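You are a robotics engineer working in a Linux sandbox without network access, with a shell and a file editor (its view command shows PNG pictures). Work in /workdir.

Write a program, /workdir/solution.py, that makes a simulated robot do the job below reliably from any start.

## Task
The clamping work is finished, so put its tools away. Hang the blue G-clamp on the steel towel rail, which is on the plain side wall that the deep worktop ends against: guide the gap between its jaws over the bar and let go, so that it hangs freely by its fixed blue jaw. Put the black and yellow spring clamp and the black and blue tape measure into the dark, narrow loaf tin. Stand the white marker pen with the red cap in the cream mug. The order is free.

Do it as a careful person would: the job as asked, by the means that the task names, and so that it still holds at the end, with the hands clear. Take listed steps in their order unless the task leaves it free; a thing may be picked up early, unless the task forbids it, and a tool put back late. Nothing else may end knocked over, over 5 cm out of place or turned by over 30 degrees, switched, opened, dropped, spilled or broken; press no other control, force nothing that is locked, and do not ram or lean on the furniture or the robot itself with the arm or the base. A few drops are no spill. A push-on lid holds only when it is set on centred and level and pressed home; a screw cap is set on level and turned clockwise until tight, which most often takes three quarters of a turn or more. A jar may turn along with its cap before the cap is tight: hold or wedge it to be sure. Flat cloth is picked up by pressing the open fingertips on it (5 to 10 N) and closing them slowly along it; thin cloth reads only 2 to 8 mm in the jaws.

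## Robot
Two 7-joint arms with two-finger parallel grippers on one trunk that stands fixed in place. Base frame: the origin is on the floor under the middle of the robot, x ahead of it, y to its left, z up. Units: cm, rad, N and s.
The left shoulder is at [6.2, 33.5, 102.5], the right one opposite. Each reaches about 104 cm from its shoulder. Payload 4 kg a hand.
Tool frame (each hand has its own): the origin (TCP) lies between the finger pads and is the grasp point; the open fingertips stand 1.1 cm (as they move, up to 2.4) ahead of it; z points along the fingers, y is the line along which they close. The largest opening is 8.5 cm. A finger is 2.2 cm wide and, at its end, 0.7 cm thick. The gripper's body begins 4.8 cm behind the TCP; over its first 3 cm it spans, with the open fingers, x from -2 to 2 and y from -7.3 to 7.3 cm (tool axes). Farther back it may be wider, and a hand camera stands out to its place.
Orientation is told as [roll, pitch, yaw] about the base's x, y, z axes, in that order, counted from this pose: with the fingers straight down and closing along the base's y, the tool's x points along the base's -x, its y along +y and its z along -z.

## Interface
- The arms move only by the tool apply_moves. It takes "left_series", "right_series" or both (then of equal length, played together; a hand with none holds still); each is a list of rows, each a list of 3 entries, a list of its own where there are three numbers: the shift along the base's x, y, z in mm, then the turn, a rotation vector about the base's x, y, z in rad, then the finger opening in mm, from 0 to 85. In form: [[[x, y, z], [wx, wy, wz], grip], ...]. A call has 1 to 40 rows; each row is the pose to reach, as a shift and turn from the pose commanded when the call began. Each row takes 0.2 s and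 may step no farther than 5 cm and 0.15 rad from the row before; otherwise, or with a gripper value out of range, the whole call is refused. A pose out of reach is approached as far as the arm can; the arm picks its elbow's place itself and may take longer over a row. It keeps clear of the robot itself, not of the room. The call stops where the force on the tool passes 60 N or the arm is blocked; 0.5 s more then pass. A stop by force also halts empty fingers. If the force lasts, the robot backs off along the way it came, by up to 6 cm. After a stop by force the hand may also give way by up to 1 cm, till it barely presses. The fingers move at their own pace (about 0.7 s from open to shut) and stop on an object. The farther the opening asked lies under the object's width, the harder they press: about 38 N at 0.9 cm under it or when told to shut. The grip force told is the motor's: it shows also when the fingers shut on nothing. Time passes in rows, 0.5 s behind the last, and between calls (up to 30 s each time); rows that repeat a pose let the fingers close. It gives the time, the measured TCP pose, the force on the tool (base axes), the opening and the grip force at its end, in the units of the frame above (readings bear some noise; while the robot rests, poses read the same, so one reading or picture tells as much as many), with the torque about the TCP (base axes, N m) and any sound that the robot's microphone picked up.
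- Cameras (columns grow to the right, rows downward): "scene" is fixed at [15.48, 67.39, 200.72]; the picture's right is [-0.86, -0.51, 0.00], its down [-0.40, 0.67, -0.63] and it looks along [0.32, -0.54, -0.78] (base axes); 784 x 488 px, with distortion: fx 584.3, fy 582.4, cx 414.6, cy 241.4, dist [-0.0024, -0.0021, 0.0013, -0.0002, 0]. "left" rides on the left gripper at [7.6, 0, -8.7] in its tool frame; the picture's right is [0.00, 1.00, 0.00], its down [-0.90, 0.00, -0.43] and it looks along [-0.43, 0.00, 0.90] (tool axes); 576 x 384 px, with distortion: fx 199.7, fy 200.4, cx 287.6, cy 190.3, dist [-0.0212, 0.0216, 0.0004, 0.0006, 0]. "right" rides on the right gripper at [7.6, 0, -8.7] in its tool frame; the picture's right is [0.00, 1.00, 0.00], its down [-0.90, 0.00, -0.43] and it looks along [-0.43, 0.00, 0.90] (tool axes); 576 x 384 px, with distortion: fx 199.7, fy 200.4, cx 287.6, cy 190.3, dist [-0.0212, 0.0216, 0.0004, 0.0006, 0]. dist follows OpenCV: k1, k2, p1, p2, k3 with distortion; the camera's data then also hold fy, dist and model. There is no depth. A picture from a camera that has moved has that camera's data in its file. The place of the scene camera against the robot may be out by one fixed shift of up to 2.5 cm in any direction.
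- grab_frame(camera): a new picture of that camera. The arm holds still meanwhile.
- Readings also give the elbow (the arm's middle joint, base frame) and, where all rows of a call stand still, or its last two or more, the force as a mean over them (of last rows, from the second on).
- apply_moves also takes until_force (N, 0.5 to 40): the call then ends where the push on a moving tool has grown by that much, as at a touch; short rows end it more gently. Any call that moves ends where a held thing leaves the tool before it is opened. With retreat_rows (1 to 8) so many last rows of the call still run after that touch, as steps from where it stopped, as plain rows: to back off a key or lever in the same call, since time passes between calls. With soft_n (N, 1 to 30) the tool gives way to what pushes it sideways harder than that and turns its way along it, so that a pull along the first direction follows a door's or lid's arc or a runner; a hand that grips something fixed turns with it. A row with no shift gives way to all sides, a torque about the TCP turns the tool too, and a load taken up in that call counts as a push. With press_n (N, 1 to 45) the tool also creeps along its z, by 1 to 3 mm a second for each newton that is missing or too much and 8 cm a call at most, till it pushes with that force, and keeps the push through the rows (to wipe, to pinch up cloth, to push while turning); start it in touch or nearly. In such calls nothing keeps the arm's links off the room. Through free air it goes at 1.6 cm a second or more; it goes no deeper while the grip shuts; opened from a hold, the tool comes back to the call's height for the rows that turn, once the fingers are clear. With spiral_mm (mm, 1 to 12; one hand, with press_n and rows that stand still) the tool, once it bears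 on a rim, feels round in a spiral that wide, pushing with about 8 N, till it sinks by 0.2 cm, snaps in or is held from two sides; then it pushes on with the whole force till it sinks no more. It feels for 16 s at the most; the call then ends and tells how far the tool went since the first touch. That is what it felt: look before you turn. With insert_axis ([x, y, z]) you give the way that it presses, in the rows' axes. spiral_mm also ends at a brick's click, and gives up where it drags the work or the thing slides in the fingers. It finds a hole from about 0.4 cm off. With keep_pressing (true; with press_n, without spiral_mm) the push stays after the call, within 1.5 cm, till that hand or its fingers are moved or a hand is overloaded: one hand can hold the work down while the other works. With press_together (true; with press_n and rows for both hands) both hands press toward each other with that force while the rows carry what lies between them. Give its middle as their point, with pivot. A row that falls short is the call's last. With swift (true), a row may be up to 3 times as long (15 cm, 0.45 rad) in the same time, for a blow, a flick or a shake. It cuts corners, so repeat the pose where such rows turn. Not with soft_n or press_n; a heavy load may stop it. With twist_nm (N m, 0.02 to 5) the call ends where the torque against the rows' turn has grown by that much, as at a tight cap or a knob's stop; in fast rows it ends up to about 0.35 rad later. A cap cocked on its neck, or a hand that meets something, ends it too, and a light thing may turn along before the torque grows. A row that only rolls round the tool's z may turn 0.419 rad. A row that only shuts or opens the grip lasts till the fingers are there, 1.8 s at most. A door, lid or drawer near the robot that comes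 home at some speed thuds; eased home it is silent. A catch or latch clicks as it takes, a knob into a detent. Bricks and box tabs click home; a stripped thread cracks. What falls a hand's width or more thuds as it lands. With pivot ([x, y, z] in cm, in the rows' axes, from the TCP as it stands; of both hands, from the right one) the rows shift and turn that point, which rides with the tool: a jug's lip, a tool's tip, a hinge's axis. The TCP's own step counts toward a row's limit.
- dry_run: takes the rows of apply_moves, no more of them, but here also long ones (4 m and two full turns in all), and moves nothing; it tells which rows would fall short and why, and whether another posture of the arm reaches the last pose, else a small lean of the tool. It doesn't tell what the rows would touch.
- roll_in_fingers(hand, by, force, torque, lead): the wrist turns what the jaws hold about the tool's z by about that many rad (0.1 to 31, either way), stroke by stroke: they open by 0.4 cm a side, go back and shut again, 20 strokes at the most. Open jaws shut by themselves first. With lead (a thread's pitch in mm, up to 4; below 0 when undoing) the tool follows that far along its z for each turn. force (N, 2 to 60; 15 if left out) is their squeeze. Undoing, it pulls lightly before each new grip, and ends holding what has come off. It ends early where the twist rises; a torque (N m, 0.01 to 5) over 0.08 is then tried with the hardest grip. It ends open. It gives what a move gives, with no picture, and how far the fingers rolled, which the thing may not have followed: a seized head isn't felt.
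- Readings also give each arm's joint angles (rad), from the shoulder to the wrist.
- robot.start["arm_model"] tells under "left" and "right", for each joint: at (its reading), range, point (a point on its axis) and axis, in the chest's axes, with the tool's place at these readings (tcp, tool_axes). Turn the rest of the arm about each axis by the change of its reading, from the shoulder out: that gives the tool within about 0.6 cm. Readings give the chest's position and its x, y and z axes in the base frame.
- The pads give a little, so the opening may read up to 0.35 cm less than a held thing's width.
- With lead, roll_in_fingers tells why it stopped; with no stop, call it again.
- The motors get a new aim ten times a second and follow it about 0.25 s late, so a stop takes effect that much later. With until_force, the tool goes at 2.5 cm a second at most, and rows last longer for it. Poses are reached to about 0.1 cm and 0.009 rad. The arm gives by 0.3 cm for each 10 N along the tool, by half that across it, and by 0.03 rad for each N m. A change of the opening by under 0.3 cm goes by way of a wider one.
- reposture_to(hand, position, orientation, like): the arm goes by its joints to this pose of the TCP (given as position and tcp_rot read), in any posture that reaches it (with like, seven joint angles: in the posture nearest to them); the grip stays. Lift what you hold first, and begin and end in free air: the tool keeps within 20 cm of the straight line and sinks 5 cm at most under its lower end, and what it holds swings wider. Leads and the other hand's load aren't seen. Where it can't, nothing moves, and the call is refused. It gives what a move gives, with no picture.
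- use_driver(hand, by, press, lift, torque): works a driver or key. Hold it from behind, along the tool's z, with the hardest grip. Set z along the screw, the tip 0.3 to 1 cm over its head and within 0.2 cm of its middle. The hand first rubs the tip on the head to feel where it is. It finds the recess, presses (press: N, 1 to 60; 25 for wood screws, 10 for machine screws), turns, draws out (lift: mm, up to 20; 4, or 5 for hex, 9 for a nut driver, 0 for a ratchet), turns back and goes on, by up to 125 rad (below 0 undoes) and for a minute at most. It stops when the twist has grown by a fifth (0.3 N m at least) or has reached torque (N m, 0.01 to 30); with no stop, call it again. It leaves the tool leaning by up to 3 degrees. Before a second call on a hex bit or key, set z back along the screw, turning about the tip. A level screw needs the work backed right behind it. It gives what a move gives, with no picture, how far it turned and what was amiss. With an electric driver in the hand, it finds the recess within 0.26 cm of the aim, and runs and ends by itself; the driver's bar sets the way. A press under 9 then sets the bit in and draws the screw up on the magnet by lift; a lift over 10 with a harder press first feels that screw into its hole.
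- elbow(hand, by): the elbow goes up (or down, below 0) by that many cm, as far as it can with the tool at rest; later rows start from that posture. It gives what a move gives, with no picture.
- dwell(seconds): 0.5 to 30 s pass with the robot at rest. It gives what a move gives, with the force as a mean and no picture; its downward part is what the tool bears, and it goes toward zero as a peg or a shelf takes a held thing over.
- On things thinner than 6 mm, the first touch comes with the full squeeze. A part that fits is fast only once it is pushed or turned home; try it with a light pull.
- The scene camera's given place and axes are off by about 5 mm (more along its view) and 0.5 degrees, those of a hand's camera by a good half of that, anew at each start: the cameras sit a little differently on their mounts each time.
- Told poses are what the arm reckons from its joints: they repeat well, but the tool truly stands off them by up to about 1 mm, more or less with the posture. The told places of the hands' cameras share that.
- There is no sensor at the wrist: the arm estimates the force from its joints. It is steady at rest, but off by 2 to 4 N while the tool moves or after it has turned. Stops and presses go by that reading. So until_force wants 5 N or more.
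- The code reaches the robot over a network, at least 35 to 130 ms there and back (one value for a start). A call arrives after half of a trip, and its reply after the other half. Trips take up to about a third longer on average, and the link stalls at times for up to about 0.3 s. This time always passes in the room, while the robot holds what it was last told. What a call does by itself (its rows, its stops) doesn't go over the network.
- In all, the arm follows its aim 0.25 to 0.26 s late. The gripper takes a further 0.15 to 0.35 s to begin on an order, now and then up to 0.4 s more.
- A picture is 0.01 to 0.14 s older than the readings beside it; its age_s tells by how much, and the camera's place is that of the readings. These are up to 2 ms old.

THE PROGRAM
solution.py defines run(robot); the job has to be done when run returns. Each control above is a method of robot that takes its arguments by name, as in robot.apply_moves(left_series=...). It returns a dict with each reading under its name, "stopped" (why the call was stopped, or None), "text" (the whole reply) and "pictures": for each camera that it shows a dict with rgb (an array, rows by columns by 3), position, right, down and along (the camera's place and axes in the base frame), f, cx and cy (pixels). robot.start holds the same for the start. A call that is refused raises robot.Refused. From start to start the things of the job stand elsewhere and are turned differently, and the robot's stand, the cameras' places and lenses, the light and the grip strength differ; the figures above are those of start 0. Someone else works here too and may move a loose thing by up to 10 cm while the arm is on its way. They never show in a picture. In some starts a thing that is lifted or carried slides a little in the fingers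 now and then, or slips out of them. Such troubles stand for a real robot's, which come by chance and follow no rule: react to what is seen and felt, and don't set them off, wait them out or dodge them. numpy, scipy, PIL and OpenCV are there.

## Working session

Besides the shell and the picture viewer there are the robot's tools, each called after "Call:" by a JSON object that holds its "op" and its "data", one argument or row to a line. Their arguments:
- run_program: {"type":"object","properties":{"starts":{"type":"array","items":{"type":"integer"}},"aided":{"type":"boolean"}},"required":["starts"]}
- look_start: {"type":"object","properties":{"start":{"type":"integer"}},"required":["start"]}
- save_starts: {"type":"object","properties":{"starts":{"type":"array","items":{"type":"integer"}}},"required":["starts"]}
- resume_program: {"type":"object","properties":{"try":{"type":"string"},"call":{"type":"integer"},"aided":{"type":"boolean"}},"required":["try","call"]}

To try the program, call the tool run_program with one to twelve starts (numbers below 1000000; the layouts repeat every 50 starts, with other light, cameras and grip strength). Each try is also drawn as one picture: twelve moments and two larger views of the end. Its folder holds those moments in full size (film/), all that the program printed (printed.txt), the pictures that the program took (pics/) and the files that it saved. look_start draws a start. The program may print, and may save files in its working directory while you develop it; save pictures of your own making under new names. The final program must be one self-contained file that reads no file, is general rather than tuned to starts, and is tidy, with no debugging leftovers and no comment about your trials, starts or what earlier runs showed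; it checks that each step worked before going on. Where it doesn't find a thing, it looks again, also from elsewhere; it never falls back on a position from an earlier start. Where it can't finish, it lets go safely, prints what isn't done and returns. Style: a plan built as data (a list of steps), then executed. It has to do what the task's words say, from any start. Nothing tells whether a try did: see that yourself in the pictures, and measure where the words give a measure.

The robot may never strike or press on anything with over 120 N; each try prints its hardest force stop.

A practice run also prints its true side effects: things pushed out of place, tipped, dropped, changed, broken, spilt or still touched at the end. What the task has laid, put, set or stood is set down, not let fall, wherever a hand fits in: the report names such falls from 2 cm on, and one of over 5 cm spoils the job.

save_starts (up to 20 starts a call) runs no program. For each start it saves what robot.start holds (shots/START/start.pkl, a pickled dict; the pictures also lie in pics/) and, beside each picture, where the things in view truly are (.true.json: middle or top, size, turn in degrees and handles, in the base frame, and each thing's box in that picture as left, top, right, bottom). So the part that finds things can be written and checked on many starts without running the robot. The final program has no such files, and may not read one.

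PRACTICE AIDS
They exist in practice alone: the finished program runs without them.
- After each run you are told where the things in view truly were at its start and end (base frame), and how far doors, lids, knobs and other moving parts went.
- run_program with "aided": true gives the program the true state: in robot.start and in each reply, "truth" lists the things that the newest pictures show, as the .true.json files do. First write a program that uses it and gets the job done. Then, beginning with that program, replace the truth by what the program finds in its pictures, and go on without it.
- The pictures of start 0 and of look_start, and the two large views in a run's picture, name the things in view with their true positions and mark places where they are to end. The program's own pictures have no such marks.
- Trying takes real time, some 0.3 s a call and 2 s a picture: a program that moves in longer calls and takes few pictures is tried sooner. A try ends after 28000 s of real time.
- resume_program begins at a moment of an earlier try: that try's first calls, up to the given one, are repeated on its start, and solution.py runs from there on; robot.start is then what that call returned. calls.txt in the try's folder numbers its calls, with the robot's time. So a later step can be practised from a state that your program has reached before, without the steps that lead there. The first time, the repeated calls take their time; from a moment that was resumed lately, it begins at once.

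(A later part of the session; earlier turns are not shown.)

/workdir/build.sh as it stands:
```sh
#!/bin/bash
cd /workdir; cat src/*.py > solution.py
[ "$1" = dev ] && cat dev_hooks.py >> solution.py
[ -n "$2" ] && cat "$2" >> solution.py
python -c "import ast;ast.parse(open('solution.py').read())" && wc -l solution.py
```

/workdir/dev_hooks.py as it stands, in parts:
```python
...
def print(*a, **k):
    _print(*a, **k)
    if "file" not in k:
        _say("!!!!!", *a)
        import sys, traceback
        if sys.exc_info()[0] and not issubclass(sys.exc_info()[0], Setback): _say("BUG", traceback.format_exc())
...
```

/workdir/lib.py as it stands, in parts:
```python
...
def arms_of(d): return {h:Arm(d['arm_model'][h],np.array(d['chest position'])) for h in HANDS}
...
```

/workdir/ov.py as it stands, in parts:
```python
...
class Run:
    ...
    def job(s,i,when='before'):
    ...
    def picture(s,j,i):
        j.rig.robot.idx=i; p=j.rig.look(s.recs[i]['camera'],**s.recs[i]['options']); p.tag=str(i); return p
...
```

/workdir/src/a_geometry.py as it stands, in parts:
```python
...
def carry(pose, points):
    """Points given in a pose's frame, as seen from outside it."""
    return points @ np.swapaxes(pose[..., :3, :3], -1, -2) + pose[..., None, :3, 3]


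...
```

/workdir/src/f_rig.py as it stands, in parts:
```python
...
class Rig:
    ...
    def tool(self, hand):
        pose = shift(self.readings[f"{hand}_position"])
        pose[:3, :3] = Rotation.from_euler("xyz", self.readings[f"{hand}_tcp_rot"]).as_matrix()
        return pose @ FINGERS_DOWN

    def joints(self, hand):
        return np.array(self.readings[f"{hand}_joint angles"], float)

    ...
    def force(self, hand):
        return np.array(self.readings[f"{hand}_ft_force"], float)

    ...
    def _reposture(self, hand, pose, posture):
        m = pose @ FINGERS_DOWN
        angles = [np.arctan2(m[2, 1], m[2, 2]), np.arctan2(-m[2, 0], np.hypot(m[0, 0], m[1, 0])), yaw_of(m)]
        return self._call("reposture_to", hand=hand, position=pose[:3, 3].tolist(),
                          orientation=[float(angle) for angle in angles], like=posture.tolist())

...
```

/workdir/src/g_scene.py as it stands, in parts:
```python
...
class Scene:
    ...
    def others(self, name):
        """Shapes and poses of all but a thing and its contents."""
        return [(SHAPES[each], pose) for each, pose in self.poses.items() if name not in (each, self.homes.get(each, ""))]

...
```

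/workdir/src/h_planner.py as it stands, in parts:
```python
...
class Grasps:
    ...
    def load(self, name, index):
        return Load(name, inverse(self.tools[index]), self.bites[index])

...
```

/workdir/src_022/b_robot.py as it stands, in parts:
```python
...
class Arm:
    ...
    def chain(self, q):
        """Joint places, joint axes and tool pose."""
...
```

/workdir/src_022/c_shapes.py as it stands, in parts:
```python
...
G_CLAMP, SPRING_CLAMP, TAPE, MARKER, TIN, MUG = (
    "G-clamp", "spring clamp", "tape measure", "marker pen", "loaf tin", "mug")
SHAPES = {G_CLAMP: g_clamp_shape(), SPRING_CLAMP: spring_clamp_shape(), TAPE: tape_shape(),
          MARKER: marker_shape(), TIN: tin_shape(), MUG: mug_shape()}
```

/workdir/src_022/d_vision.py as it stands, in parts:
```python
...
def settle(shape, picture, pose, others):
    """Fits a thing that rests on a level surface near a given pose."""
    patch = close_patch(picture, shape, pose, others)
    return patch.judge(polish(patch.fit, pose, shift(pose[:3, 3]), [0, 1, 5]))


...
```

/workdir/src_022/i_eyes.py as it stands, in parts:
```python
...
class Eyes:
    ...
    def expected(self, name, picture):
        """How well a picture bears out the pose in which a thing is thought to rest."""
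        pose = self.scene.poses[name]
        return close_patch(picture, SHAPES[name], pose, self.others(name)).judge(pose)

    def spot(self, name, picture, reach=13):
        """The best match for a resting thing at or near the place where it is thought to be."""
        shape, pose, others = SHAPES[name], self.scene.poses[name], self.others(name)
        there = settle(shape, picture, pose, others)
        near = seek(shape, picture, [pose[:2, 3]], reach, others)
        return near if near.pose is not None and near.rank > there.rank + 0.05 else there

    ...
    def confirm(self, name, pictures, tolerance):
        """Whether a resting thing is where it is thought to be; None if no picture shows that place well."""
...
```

```bash
cd /workdir && cat > tconf.py <<'E'
from ov import *
import re
TN={G_CLAMP:'g clamp',MARKER:'marker pen',TIN:'loaf tin',MUG:'mug',TAPE:'tape measure',SPRING_CLAMP:'spring clamp'}
def truth_at(r,i,n):
    for k in list(range(i,min(i+3,len(r.recs)))):
        for t in r.recs[k]['truth'] or []:
            if t['name']==TN[n] and 'centre' in t: return np.array(t['centre'])
for d in sorted(glob.glob(sys.argv[1])):
    r=Run(os.path.basename(d))
    for l in open(d+'/trace.txt'):
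        m=re.search(r'confirm ((?:#\d+\w )+)(.*) (True|False|None)',l)
        if not m: continue
        n=m.group(2); ids=[int(x[1:-1]) for x in m.group(1).split()]
        if len(sys.argv)>2 and n!=MARKER and m.group(3)!='False': continue
        j=r.job(ids[0]); pics=[r.picture(j,i) for i in ids]; P=j.scene.poses[n]
        t=truth_at(r,ids[0],n); off=np.linalg.norm(t[:2]-carry(P,SHAPES[n].centre[None])[0,:2]) if t is not None else -1
        e,p=max([(j.eyes.expected(n,p),p) for p in pics],key=lambda v:v[0].visible)
        there=settle(SHAPES[n],p,P,j.eyes.others(n)); sp=j.eyes.spot(n,p)
        f=lambda s:'m%.2f v%.2f r%.2f d%.1f'%(s.match,s.visible,s.rank,np.linalg.norm((s.pose-P)[:3,3]))
        print(d[-11:],ids,n[:6],m.group(3),'true off %.1f'%off,'| exp',f(e),'| there',f(there),'| spot',f(sp),'| now',j.eyes.confirm(n,pics,1.0 if len(ids)==1 else 1.2),flush=True)
E
export OMP_NUM_THREADS=1; (python tconf.py 'runs/028*' m > /tmp/a.txt & python tconf.py 'runs/02[23]*' m > /tmp/b.txt; wait); cat /tmp/a.txt /tmp/b.txt | cut -c1-170
```

```text
028_start10 [10] G-clam False true off 9.6 | exp m-0.11 v0.96 r-0.60 d0.0 | there m0.31 v0.59 r0.32 d20.6 | spot m0.89 v0.87 r1.26 d9.2 | now False
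028_start10 [24, 25] loaf t False true off 1.1 | exp m0.76 v0.94 r1.11 d0.0 | there m0.81 v0.94 r1.22 d1.2 | spot m0.81 v0.94 r1.22 d1.2 | now False
028_start10 [48] marker True true off 0.6 | exp m0.52 v0.96 r1.02 d0.0 | there m0.53 v0.94 r1.06 d0.1 | spot m0.53 v0.94 r1.06 d0.1 | now True
028_start10 [55] marker True true off 0.3 | exp m0.84 v0.99 r1.46 d0.0 | there m0.84 v0.99 r1.46 d0.0 | spot m0.84 v0.99 r1.46 d0.0 | now True
028_start17 [33] marker False true off 5.8 | exp m-0.06 v0.99 r-0.47 d0.0 | there m0.00 v0.00 r0.00 d14.1 | spot m0.80 v0.99 r1.44 d6.1 | now False
028_start17 [36] marker True true off 0.4 | exp m0.83 v0.98 r1.44 d0.0 | there m0.83 v0.98 r1.45 d0.0 | spot m0.83 v0.98 r1.45 d0.0 | now True
/028_start2 [31, 32] loaf t False true off 3.8 | exp m0.47 v0.92 r0.72 d0.0 | there m0.79 v0.84 r1.13 d3.7 | spot m0.79 v0.84 r1.13 d3.7 | now False
/028_start2 [52] marker False true off 0.4 | exp m0.44 v0.94 r0.88 d0.0 | there m0.81 v0.56 r1.05 d0.3 | spot m0.87 v0.80 r1.19 d2.8 | now False
/028_start2 [55] marker False true off 0.5 | exp m0.44 v0.94 r0.86 d0.0 | there m0.81 v0.56 r1.05 d0.3 | spot m0.87 v0.80 r1.19 d2.7 | now False
/028_start2 [58] marker False true off 0.5 | exp m0.43 v0.94 r0.83 d0.0 | there m0.80 v0.56 r1.03 d0.5 | spot m0.87 v0.79 r1.19 d2.7 | now False
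/028_start2 [61] marker False true off 0.4 | exp m0.44 v0.94 r0.87 d0.0 | there m0.81 v0.56 r1.05 d0.2 | spot m0.89 v0.80 r1.20 d2.7 | now False
/028_start2 [64] marker False true off 0.4 | exp m0.44 v0.94 r0.88 d0.0 | there m0.81 v0.56 r1.06 d0.2 | spot m0.88 v0.78 r1.15 d2.7 | now False
/028_start2 [67] marker False true off 0.5 | exp m0.44 v0.94 r0.88 d0.0 | there m0.81 v0.56 r1.06 d0.3 | spot m0.88 v0.80 r1.19 d2.8 | now False
/028_start2 [70] marker True true off 0.1 | exp m0.85 v0.98 r1.51 d0.0 | there m0.85 v0.98 r1.48 d0.0 | spot m0.85 v0.98 r1.48 d0.0 | now True
028_start21 [32] marker True true off 0.2 | exp m0.46 v0.91 r0.93 d0.0 | there m0.46 v0.85 r0.95 d0.0 | spot m0.83 v0.72 r1.00 d3.2 | now True
028_start24 [9] G-clam False true off 9.1 | exp m0.02 v0.96 r-0.39 d0.0 | there m0.73 v0.35 r0.49 d10.6 | spot m0.92 v0.69 r1.08 d9.4 | now False
028_start24 [39] marker True true off 0.4 | exp m0.74 v0.96 r1.34 d0.0 | there m0.77 v0.96 r1.37 d0.0 | spot m0.77 v0.96 r1.37 d0.0 | now True
/028_start3 [36] marker True true off 0.4 | exp m0.83 v0.98 r1.45 d0.0 | there m0.86 v0.98 r1.52 d0.0 | spot m0.86 v0.98 r1.52 d0.0 | now True
028_start30 [9] G-clam False true off 10.0 | exp m0.05 v0.89 r-0.31 d0.0 | there m0.24 v1.00 r0.14 d9.4 | spot m0.92 v0.98 r1.42 d9.8 | now False
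028_start30 [38] marker True true off 0.2 | exp m0.87 v0.98 r1.53 d0.0 | there m0.87 v0.98 r1.55 d0.0 | spot m0.87 v0.98 r1.55 d0.0 | now True
028_start35 [17, 18] loaf t False true off 1.8 | exp m0.42 v0.99 r0.56 d0.0 | there m0.64 v0.98 r0.92 d2.7 | spot m0.68 v0.98 r1.02 d2.8 | now False
028_start35 [37] marker True true off 0.5 | exp m0.54 v0.96 r1.10 d0.0 | there m0.55 v0.94 r1.14 d0.0 | spot m0.55 v0.94 r1.14 d0.0 | now True
028_start36 [32] marker False true off 0.4 | exp m0.45 v0.94 r0.89 d0.0 | there m0.83 v0.56 r1.09 d0.3 | spot m0.88 v0.79 r1.19 d2.7 | now False
028_start36 [35] marker False true off 0.3 | exp m0.44 v0.94 r0.86 d0.0 | there m0.82 v0.56 r1.06 d0.5 | spot m0.87 v0.79 r1.20 d2.8 | now False
028_start36 [38] marker True true off 0.4 | exp m0.47 v0.85 r0.96 d0.0 | there m0.84 v0.56 r1.10 d0.1 | spot m0.84 v0.56 r1.10 d0.1 | now True
028_start52 [41] marker True true off 0.2 | exp m0.87 v0.98 r1.55 d0.0 | there m0.87 v0.98 r1.55 d0.0 | spot m0.87 v0.98 r1.55 d0.0 | now True
/028_start7 [11] G-clam False true off 5.3 | exp m0.00 v1.00 r-0.36 d0.0 | there m0.92 v0.98 r1.43 d5.3 | spot m0.92 v0.98 r1.43 d5.3 | now False
/028_start7 [43] marker True true off 0.3 | exp m0.62 v0.95 r1.17 d0.0 | there m0.66 v0.93 r1.24 d0.1 | spot m0.66 v0.93 r1.24 d0.1 | now True
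022_start10 [32] marker True true off 0.5 | exp m0.54 v0.95 r1.05 d0.0 | there m0.54 v0.95 r1.07 d0.0 | spot m0.54 v0.95 r1.07 d0.0 | now True
022_start18 [34] marker True true off 0.5 | exp m0.55 v0.95 r1.13 d0.0 | there m0.69 v0.95 r1.30 d0.1 | spot m0.69 v0.95 r1.30 d0.1 | now True
022_start19 [38] marker True true off 0.0 | exp m0.71 v0.96 r1.28 d0.0 | there m0.71 v0.97 r1.30 d0.0 | spot m0.76 v0.95 r1.35 d0.1 | now True
022_start20 [38] marker True true off 0.4 | exp m0.90 v0.98 r1.63 d0.0 | there m0.92 v0.99 r1.68 d0.1 | spot m0.92 v0.99 r1.68 d0.1 | now True
022_start21 [49] marker True true off 0.3 | exp m0.85 v0.98 r1.51 d0.0 | there m0.85 v0.98 r1.51 d0.0 | spot m0.85 v0.98 r1.51 d0.0 | now True
022_start22 [29, 30] loaf t False true off 7.4 | exp m0.16 v1.00 r0.27 d0.0 | there m0.28 v0.76 r0.46 d13.6 | spot m0.87 v0.98 r1.31 d7.6 | now False
022_start22 [40] marker True true off 0.2 | exp m0.75 v0.90 r1.23 d0.0 | there m0.79 v0.86 r1.29 d0.2 | spot m0.79 v0.86 r1.29 d0.2 | now True
022_start24 [9] G-clam False true off 9.6 | exp m0.02 v0.97 r-0.39 d0.0 | there m0.43 v0.14 r0.24 d14.4 | spot m0.92 v0.68 r1.14 d9.9 | now False
022_start24 [45] marker True true off 0.3 | exp m0.59 v0.95 r1.17 d0.0 | there m0.70 v0.95 r1.30 d0.1 | spot m0.70 v0.95 r1.30 d0.1 | now True
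022_start24 [49] marker True true off 0.4 | exp m0.90 v0.98 r1.56 d0.0 | there m0.91 v0.98 r1.60 d0.1 | spot m0.91 v0.98 r1.60 d0.1 | now True
022_start24 [51, 52] mug False true off 0.5 | exp m0.74 v0.98 r1.02 d0.0 | there m0.93 v0.98 r1.39 d1.2 | spot m0.93 v0.98 r1.39 d1.2 | now False
022_start26 [27, 28] loaf t False true off 6.8 | exp m0.32 v1.00 r0.47 d0.0 | there m0.37 v1.00 r0.59 d2.9 | spot m0.72 v1.00 r1.21 d6.6 | now False
022_start26 [38] marker True true off 0.6 | exp m0.81 v0.99 r1.37 d0.0 | there m0.81 v0.99 r1.37 d0.2 | spot m0.81 v0.99 r1.37 d0.2 | now True
022_start27 [37] marker True true off 0.1 | exp m0.84 v0.98 r1.47 d0.0 | there m0.88 v0.98 r1.52 d0.1 | spot m0.88 v0.98 r1.52 d0.1 | now True
022_start30 [9] G-clam False true off 6.3 | exp m-0.06 v0.98 r-0.44 d0.0 | there m0.90 v1.00 r1.42 d6.1 | spot m0.90 v1.00 r1.42 d6.1 | now False
022_start30 [42] marker True true off 0.2 | exp m0.88 v0.98 r1.53 d0.0 | there m0.88 v0.98 r1.53 d0.0 | spot m0.88 v0.98 r1.53 d0.0 | now True
022_start32 [10] G-clam False true off 10.6 | exp m0.06 v0.88 r-0.28 d0.0 | there m0.36 v0.98 r0.36 d8.0 | spot m0.88 v0.59 r0.90 d10.6 | now False
022_start32 [39] marker True true off 0.2 | exp m0.91 v0.98 r1.60 d0.0 | there m0.91 v0.98 r1.60 d0.0 | spot m0.91 v0.98 r1.60 d0.0 | now True
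022_start32 [43] marker True true off 0.2 | exp m0.86 v0.98 r1.51 d0.0 | there m0.86 v0.98 r1.51 d0.0 | spot m0.86 v0.98 r1.51 d0.0 | now True
022_start33 [39] marker True true off 0.7 | exp m0.89 v0.98 r1.53 d0.0 | there m0.86 v0.98 r1.52 d0.1 | spot m0.86 v0.98 r1.52 d0.1 | now True
023_start34 [39] marker True true off 0.2 | exp m0.67 v0.95 r1.21 d0.0 | there m0.68 v0.96 r1.23 d0.1 | spot m0.68 v0.96 r1.23 d0.1 | now True
023_start35 [9] G-clam False true off 7.8 | exp m0.01 v0.98 r-0.36 d0.0 | there m0.53 v0.79 r0.61 d7.5 | spot m0.96 v0.86 r1.39 d8.7 | now False
023_start35 [36] marker True true off 0.5 | exp m0.53 v0.95 r1.08 d0.0 | there m0.57 v0.93 r1.13 d0.1 | spot m0.57 v0.93 r1.13 d0.1 | now True
023_start36 [40] marker False true off 0.4 | exp m0.44 v0.94 r0.88 d0.0 | there m0.82 v0.56 r1.07 d0.3 | spot m0.86 v0.80 r1.18 d2.8 | now False
023_start36 [43] marker False true off 0.3 | exp m0.45 v0.89 r0.90 d0.0 | there m0.84 v0.56 r1.10 d0.2 | spot m0.87 v0.79 r1.17 d3.0 | now False
023_start36 [46] marker True true off 0.4 | exp m0.50 v0.94 r1.00 d0.0 | there m0.53 v0.91 r1.07 d0.2 | spot m0.53 v0.91 r1.07 d0.2 | now True
023_start37 [32] marker True true off 0.3 | exp m0.87 v0.97 r1.50 d0.0 | there m0.83 v0.98 r1.45 d0.0 | spot m0.83 v0.98 r1.45 d0.0 | now True
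023_start38 [35] marker True true off 0.5 | exp m0.76 v0.96 r1.35 d0.0 | there m0.76 v0.97 r1.37 d0.1 | spot m0.76 v0.97 r1.37 d0.1 | now True
023_start38 [39] marker True true off 0.3 | exp m0.89 v0.98 r1.54 d0.0 | there m0.86 v0.98 r1.47 d0.1 | spot m0.86 v0.98 r1.47 d0.1 | now True
023_start39 [36] marker True true off 0.2 | exp m0.87 v0.98 r1.56 d0.0 | there m0.90 v0.98 r1.58 d0.1 | spot m0.90 v0.98 r1.58 d0.1 | now True
023_start52 [37] marker True true off 0.1 | exp m0.82 v0.98 r1.47 d0.0 | there m0.85 v0.98 r1.48 d0.1 | spot m0.85 v0.98 r1.48 d0.1 | now True
023_start53 [10] G-clam False true off 8.9 | exp m0.04 v0.90 r-0.28 d0.0 | there m0.09 v0.53 r-0.04 d5.8 | spot m0.93 v1.00 r1.52 d9.5 | now False
023_start53 [41] marker True true off 0.3 | exp m0.87 v0.98 r1.52 d0.0 | there m0.86 v0.98 r1.53 d0.1 | spot m0.86 v0.98 r1.53 d0.1 | now True
023_start57 [12] G-clam False true off 5.6 | exp m0.00 v1.00 r-0.36 d0.0 | there m0.93 v0.90 r1.38 d5.7 | spot m0.93 v0.90 r1.38 d5.7 | now False
023_start57 [49] marker True true off 0.1 | exp m0.87 v0.98 r1.56 d0.0 | there m0.90 v0.98 r1.59 d0.0 | spot m0.90 v0.98 r1.59 d0.0 | now True
023_start69 [37] marker True true off 0.2 | exp m0.82 v0.98 r1.43 d0.0 | there m0.82 v0.98 r1.43 d0.0 | spot m0.82 v0.98 r1.43 d0.0 | now True
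023_start74 [9] G-clam False true off 7.9 | exp m-0.05 v0.94 r-0.45 d0.0 | there m0.91 v0.94 r1.39 d7.6 | spot m0.91 v0.94 r1.39 d7.6 | now False
023_start74 [44] marker True true off 0.5 | exp m0.79 v0.96 r1.37 d0.0 | there m0.80 v0.96 r1.39 d0.1 | spot m0.80 v0.96 r1.39 d0.1 | now True
023_start81 [33] marker True true off 0.4 | exp m0.68 v0.95 r1.24 d0.0 | there m0.70 v0.94 r1.27 d0.0 | spot m0.70 v0.94 r1.27 d0.0 | now True
```

```bash
cd /workdir && cat mkres.py && grep -n "reach=\|\.spot(" src/*.py && python - <<'E'
from ov import *
best=[]
for d in sorted(glob.glob('runs/0[12]*')):
    try: R=pickle.load(open(d+'/recs.pkl','rb')); S=pickle.load(open(d+'/start.pkl','rb'))
    except Exception: continue
    A=arms_of(S)
    for i,r in enumerate(R):
        for h,(n,P) in r['before']['loads'].items():
            if n!=G_CLAMP: continue
            q=np.array(r['before']['readings'][h+'_joint angles']); pl,ax,T=A[h].chain(q)
            c=(T@P@np.r_[SHAPES[n].balance,1])[:3]
            M=0.0981*(1.98*(pl[3]-pl[1])+1.94*(pl[5]-pl[1])+1.05*(pl[7]-pl[1])+0.7*(c-pl[1]))
            best.append((round(abs(np.cross(M,Z)@ax[1]),1),round(np.hypot(*M[:2]),1),d[5:],i,h))
for b in sorted(best)[::-1][:25]: print(b)
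E
```

```text
# mkres.py RUN rec when exp.py  -> builds solution.py that resumes with the state of a record and runs experiment(job)
import sys,pickle,glob,base64,subprocess
d=sorted(glob.glob(f'runs/{sys.argv[1]}') or glob.glob(f'runs/{sys.argv[1]}*'))[-1]; recs=pickle.load(open(d+'/recs.pkl','rb')); st=recs[int(sys.argv[2])][sys.argv[3]]; start=pickle.load(open(d+'/start.pkl','rb'))
blob=base64.b64encode(pickle.dumps((start,st))).decode()
open('/tmp/res.py','w').write(open(sys.argv[4]).read()+f'''
import base64 as _b64
def _run(robot):
    start, st = _pickle.loads(_b64.b64decode("{blob}"))
    now = dict(robot.start); robot.start = start
    job = Job(robot); rig = job.rig
    rig.readings.update(st["readings"]); rig.readings.update(now)
    job.scene.poses = dict(st["poses"]); job.scene.last_seen = dict(st["poses"]); job.scene.homes = dict(st["homes"]); rig.scene_shift = st["shift"]
    if st["rail"] is not None: job.scene.set_rail(st["rail"])
    rig.loads = {{h: Load(n, P.copy(), st.get('bites',{{}}).get(h,0.8)) for h, (n, P) in st["loads"].items()}}
    for h in HANDS: rig.grips[h] = 0.0 if h in rig.loads else WIDE_OPEN
    experiment(job)
''')
print(subprocess.run(['./build.sh','dev','/tmp/res.py'],capture_output=True,text=True))
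src/i_eyes.py:28:    def spot(self, name, picture, reach=13):
src/i_eyes.py:47:    def refresh(self, picture, reach=50, whole=0.85):
src/i_eyes.py:57:                sighting = self.spot(name, picture)
src/i_eyes.py:76:        sighting = self.spot(name, picture)
src/j_job.py:144:            if name in self.scene.poses and self.eyes.spot(name, picture).match < SURE:
src/j_job.py:191:            self.eyes.refresh(picture, reach=35)
src/j_job.py:192:            sighting = self.eyes.spot(name, picture)
(np.float64(37.9), np.float64(38.1), '028_start37', 20, 'right')
(np.float64(37.9), np.float64(38.1), '028_start37', 19, 'right')
(np.float64(37.8), np.float64(38.2), '028_start37', 13, 'right')
(np.float64(37.8), np.float64(38.1), '028_start37', 18, 'right')
(np.float64(37.8), np.float64(38.1), '028_start37', 17, 'right')
(np.float64(37.8), np.float64(38.1), '028_start37', 16, 'right')
(np.float64(37.8), np.float64(38.1), '028_start37', 15, 'right')
(np.float64(37.8), np.float64(38.1), '028_start37', 14, 'right')
(np.float64(37.1), np.float64(37.4), '028_start37', 12, 'right')
(np.float64(36.5), np.float64(36.7), '020_start17', 26, 'left')
(np.float64(35.7), np.float64(35.8), '020_start17', 14, 'right')
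(np.float64(34.8), np.float64(35.9), '028_start17', 11, 'right')
(np.float64(34.4), np.float64(34.5), '019_start4', 24, 'right')
(np.float64(34.2), np.float64(35.0), '028_start52', 14, 'left')
(np.float64(34.2), np.float64(34.2), '022_start20', 11, 'left')
(np.float64(34.2), np.float64(34.2), '021_start20', 15, 'left')
(np.float64(34.2), np.float64(34.2), '021_start20', 14, 'left')
(np.float64(34.2), np.float64(34.2), '021_start20', 13, 'left')
(np.float64(34.2), np.float64(34.2), '021_start20', 12, 'left')
(np.float64(34.2), np.float64(34.2), '021_start20', 11, 'left')
(np.float64(34.2), np.float64(34.2), '021_start20', 10, 'left')
(np.float64(34.2), np.float64(34.2), '012_start20', 10, 'left')
(np.float64(33.7), np.float64(33.7), '019_start31', 12, 'right')
(np.float64(33.6), np.float64(33.6), '023_start81', 10, 'right')
(np.float64(33.5), np.float64(34.0), '021_start20', 52, 'left')
```

```bash
cd /workdir && cat > exp_t.py <<'E'
def experiment(job):
    rig=job.rig; h='right'; arm=rig.arms[h]; L=rig.loads[h]
    def M(q):
        pl,ax,T=arm.chain(q); c=(T@L.pose@np.r_[SHAPES[L.name].balance,1])[:3]
        m=0.0981*(1.98*(pl[3]-pl[1])+1.94*(pl[5]-pl[1])+1.05*(pl[7]-pl[1])+0.7*(c-pl[1]))
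        return abs(np.cross(m,Z)@ax[1])
    for q1 in (0.75,0.85,0.9,0.95,0.98,1.01,1.04,1.07,1.1,1.13):
        q=np.array([0.588,q1,0.565,0.606,0.618,0.3,-0.82]); P=arm.chain(q)[2]
        rig._reposture(h,P,q); a=rig.tool(h)[:3,3]-P[:3,3]; t=rig.readings['text'][:150]
        rig.readings.update(rig.robot.dwell(seconds=3)); b=rig.tool(h)[:3,3]-P[:3,3]
        print('q1 %.2f M %.1f'%(q1,M(q)),P[:3,3].round(0),'off',a.round(2),'after 3 s',b.round(2),rig.joints(h),rig.force(h),rig.readings['stopped'])
        if b[2]<-4: print(t); break
E
python mkres.py 028_start37 11 after exp_t.py
```

```text
CompletedProcess(args=['./build.sh', 'dev', '/tmp/res.py'], returncode=0, stdout='2294 solution.py\n', stderr='')
```

Call:
{"op": "resume_program", "data": {
  "try": "028_start37",
  "call": 40,
  "aided": true
}}

```text
start 37: the program ran to its end; ended at 152 s after 20 calls; force stops 0; side effects: g clamp is still touched; picture: runs/029_start37/film.png
truly, at the start (base frame, cm): spring clamp middle [62.1, 19.5, 91.2], turned -45.0 degrees; loaf tin middle [62.9, 34.6, 93.5], turned -45.0 degrees; tape measure middle [52.0, 29.4, 93.3], turned 166.0 degrees; marker pen middle [41.3, 36.3, 90.9], turned 88.0 degrees; mug top [31.9, 58.3, 90.7], turned 102.0 degrees; g clamp middle [82.3, 5.7, 91.3], turned 111.0 degrees; towel rail top [79.5, -58.3, 110.7], turned -45.0 degrees; mug middle [31.5, 60.1, 94.7], turned 102.0 degrees; 13 amp fuse middle [59.3, 50.5, 90.3], turned 35.0 degrees
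truly, at the end (base frame, cm): spring clamp middle [62.1, 19.5, 91.2], turned -45.0 degrees; loaf tin middle [62.9, 34.6, 93.5], turned -45.0 degrees; tape measure middle [52.0, 29.4, 93.3], turned 166.0 degrees; marker pen middle [41.3, 36.3, 90.9], turned 88.0 degrees; mug top [31.9, 58.3, 90.7], turned 102.0 degrees; g clamp middle [100.2, 0.4, 106.1], turned 95.0 degrees; towel rail top [79.5, -58.3, 110.7], turned -45.0 degrees; spare battery release button middle [113.3, 9.8, 95.5], turned to -0.0 degrees (shut 0.0, open 14.0); support batten middle [94.4, 19.4, 92.2], turned -45.0 degrees; sponge middle [121.3, -6.0, 91.6]; spare battery pack middle [118.8, 11.3, 93.4], turned 105.0 degrees; spray bottle trigger middle [131.5, -3.1, 112.5], turned to -0.0 degrees (shut 0.0, open 20.0); spray bottle middle [135.1, -2.1, 103.5], turned 15.0 degrees; parts dish middle [94.4, 37.8, 91.8], turned -45.0 degrees; mug middle [31.5, 60.1, 94.7], turned 102.0 degrees
truly, parts that move: spare battery release button turns from 0 (shut) to 14 (open) degrees: -0 at the start, -0 to -0 on the way, -0 at the end; top tool drawer slides from 0 (shut) to 420 (open) mm: 0 at the start, 0 to 0 on the way, 0 at the end; spray bottle trigger turns from 0 (shut) to 20 (open) degrees: -0 at the start, -0 to -0 on the way, -0 at the end
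q1 0.75 M 31.2 [ 90.  -9. 145.] off [-0.03  0.1   0.12] after 3 s [-0.    0.06  0.07] [ 0.59  0.75  0.58  0.6   0.59  0.3  -0.8 ] [-1.5 -2.8 -2.6] None
q1 0.85 M 33.1 [ 93.  -6. 136.] off [ 0.76  0.45 -2.39] after 3 s [-0.03  0.05  0.02] [ 0.59  0.85  0.59  0.61  0.58  0.3  -0.8 ] [-1.2 -1.9 -3.5] None
q1 0.90 M 34.0 [ 95.  -6. 132.] off [ 0.39  0.31 -1.43] after 3 s [-0.04  0.01  0.04] [ 0.59  0.9   0.59  0.61  0.58  0.29 -0.8 ] [ 0.8 -2.4 -3.7] None
q1 0.95 M 34.7 [ 96.  -5. 127.] off [ 0.42  0.41 -2.1 ] after 3 s [-0.01 -0.03  0.01] [ 0.59  0.95  0.59  0.61  0.58  0.29 -0.8 ] [-1.7 -2.4 -4.1] None
q1 0.98 M 35.1 [ 96.  -4. 125.] off [-0.1  -0.07  0.41] after 3 s [-0.09 -0.08  0.28] [ 0.59  0.98  0.58  0.6   0.58  0.3  -0.78] [-1.1 -1.  -3.8] None
q1 1.01 M 35.5 [ 97.  -4. 122.] off [ 0.15  0.21 -1.04] after 3 s [-0.06 -0.03  0.26] [ 0.59  1.01  0.58  0.61  0.58  0.3  -0.79] [-0.1 -2.  -4.3] None
q1 1.04 M 35.8 [ 97.  -4. 119.] off [ 0.24  0.07 -1.6 ] after 3 s [ 0.22  0.12 -1.64] [ 0.59  1.06  0.58  0.61  0.57  0.3  -0.79] [-1.6 -1.4 -4. ] None
q1 1.07 M 36.1 [ 98.  -4. 116.] off [ 0.07 -0.   -0.61] after 3 s [ 0.15  0.13 -1.53] [ 0.59  1.09  0.59  0.61  0.57  0.29 -0.79] [-0.6 -1.8 -3.9] None
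q1 1.10 M 36.4 [ 98.  -3. 114.] off [ 0.01  0.06 -0.77] after 3 s [ 0.05  0.08 -1.27] [ 0.6   1.11  0.59  0.61  0.57  0.29 -0.8 ] [-0.4 -1.6 -2.7] None
q1 1.13 M 36.6 [ 98.  -3. 111.] off [-0.08 -0.   -0.72] after 3 s [ 0.06  0.08 -2.82] [ 0.59  1.16  0.58  0.61  0.57  0.3  -0.78] [ 1.1 -2.3 -3.7] None
sim time 152 pictures 0
```

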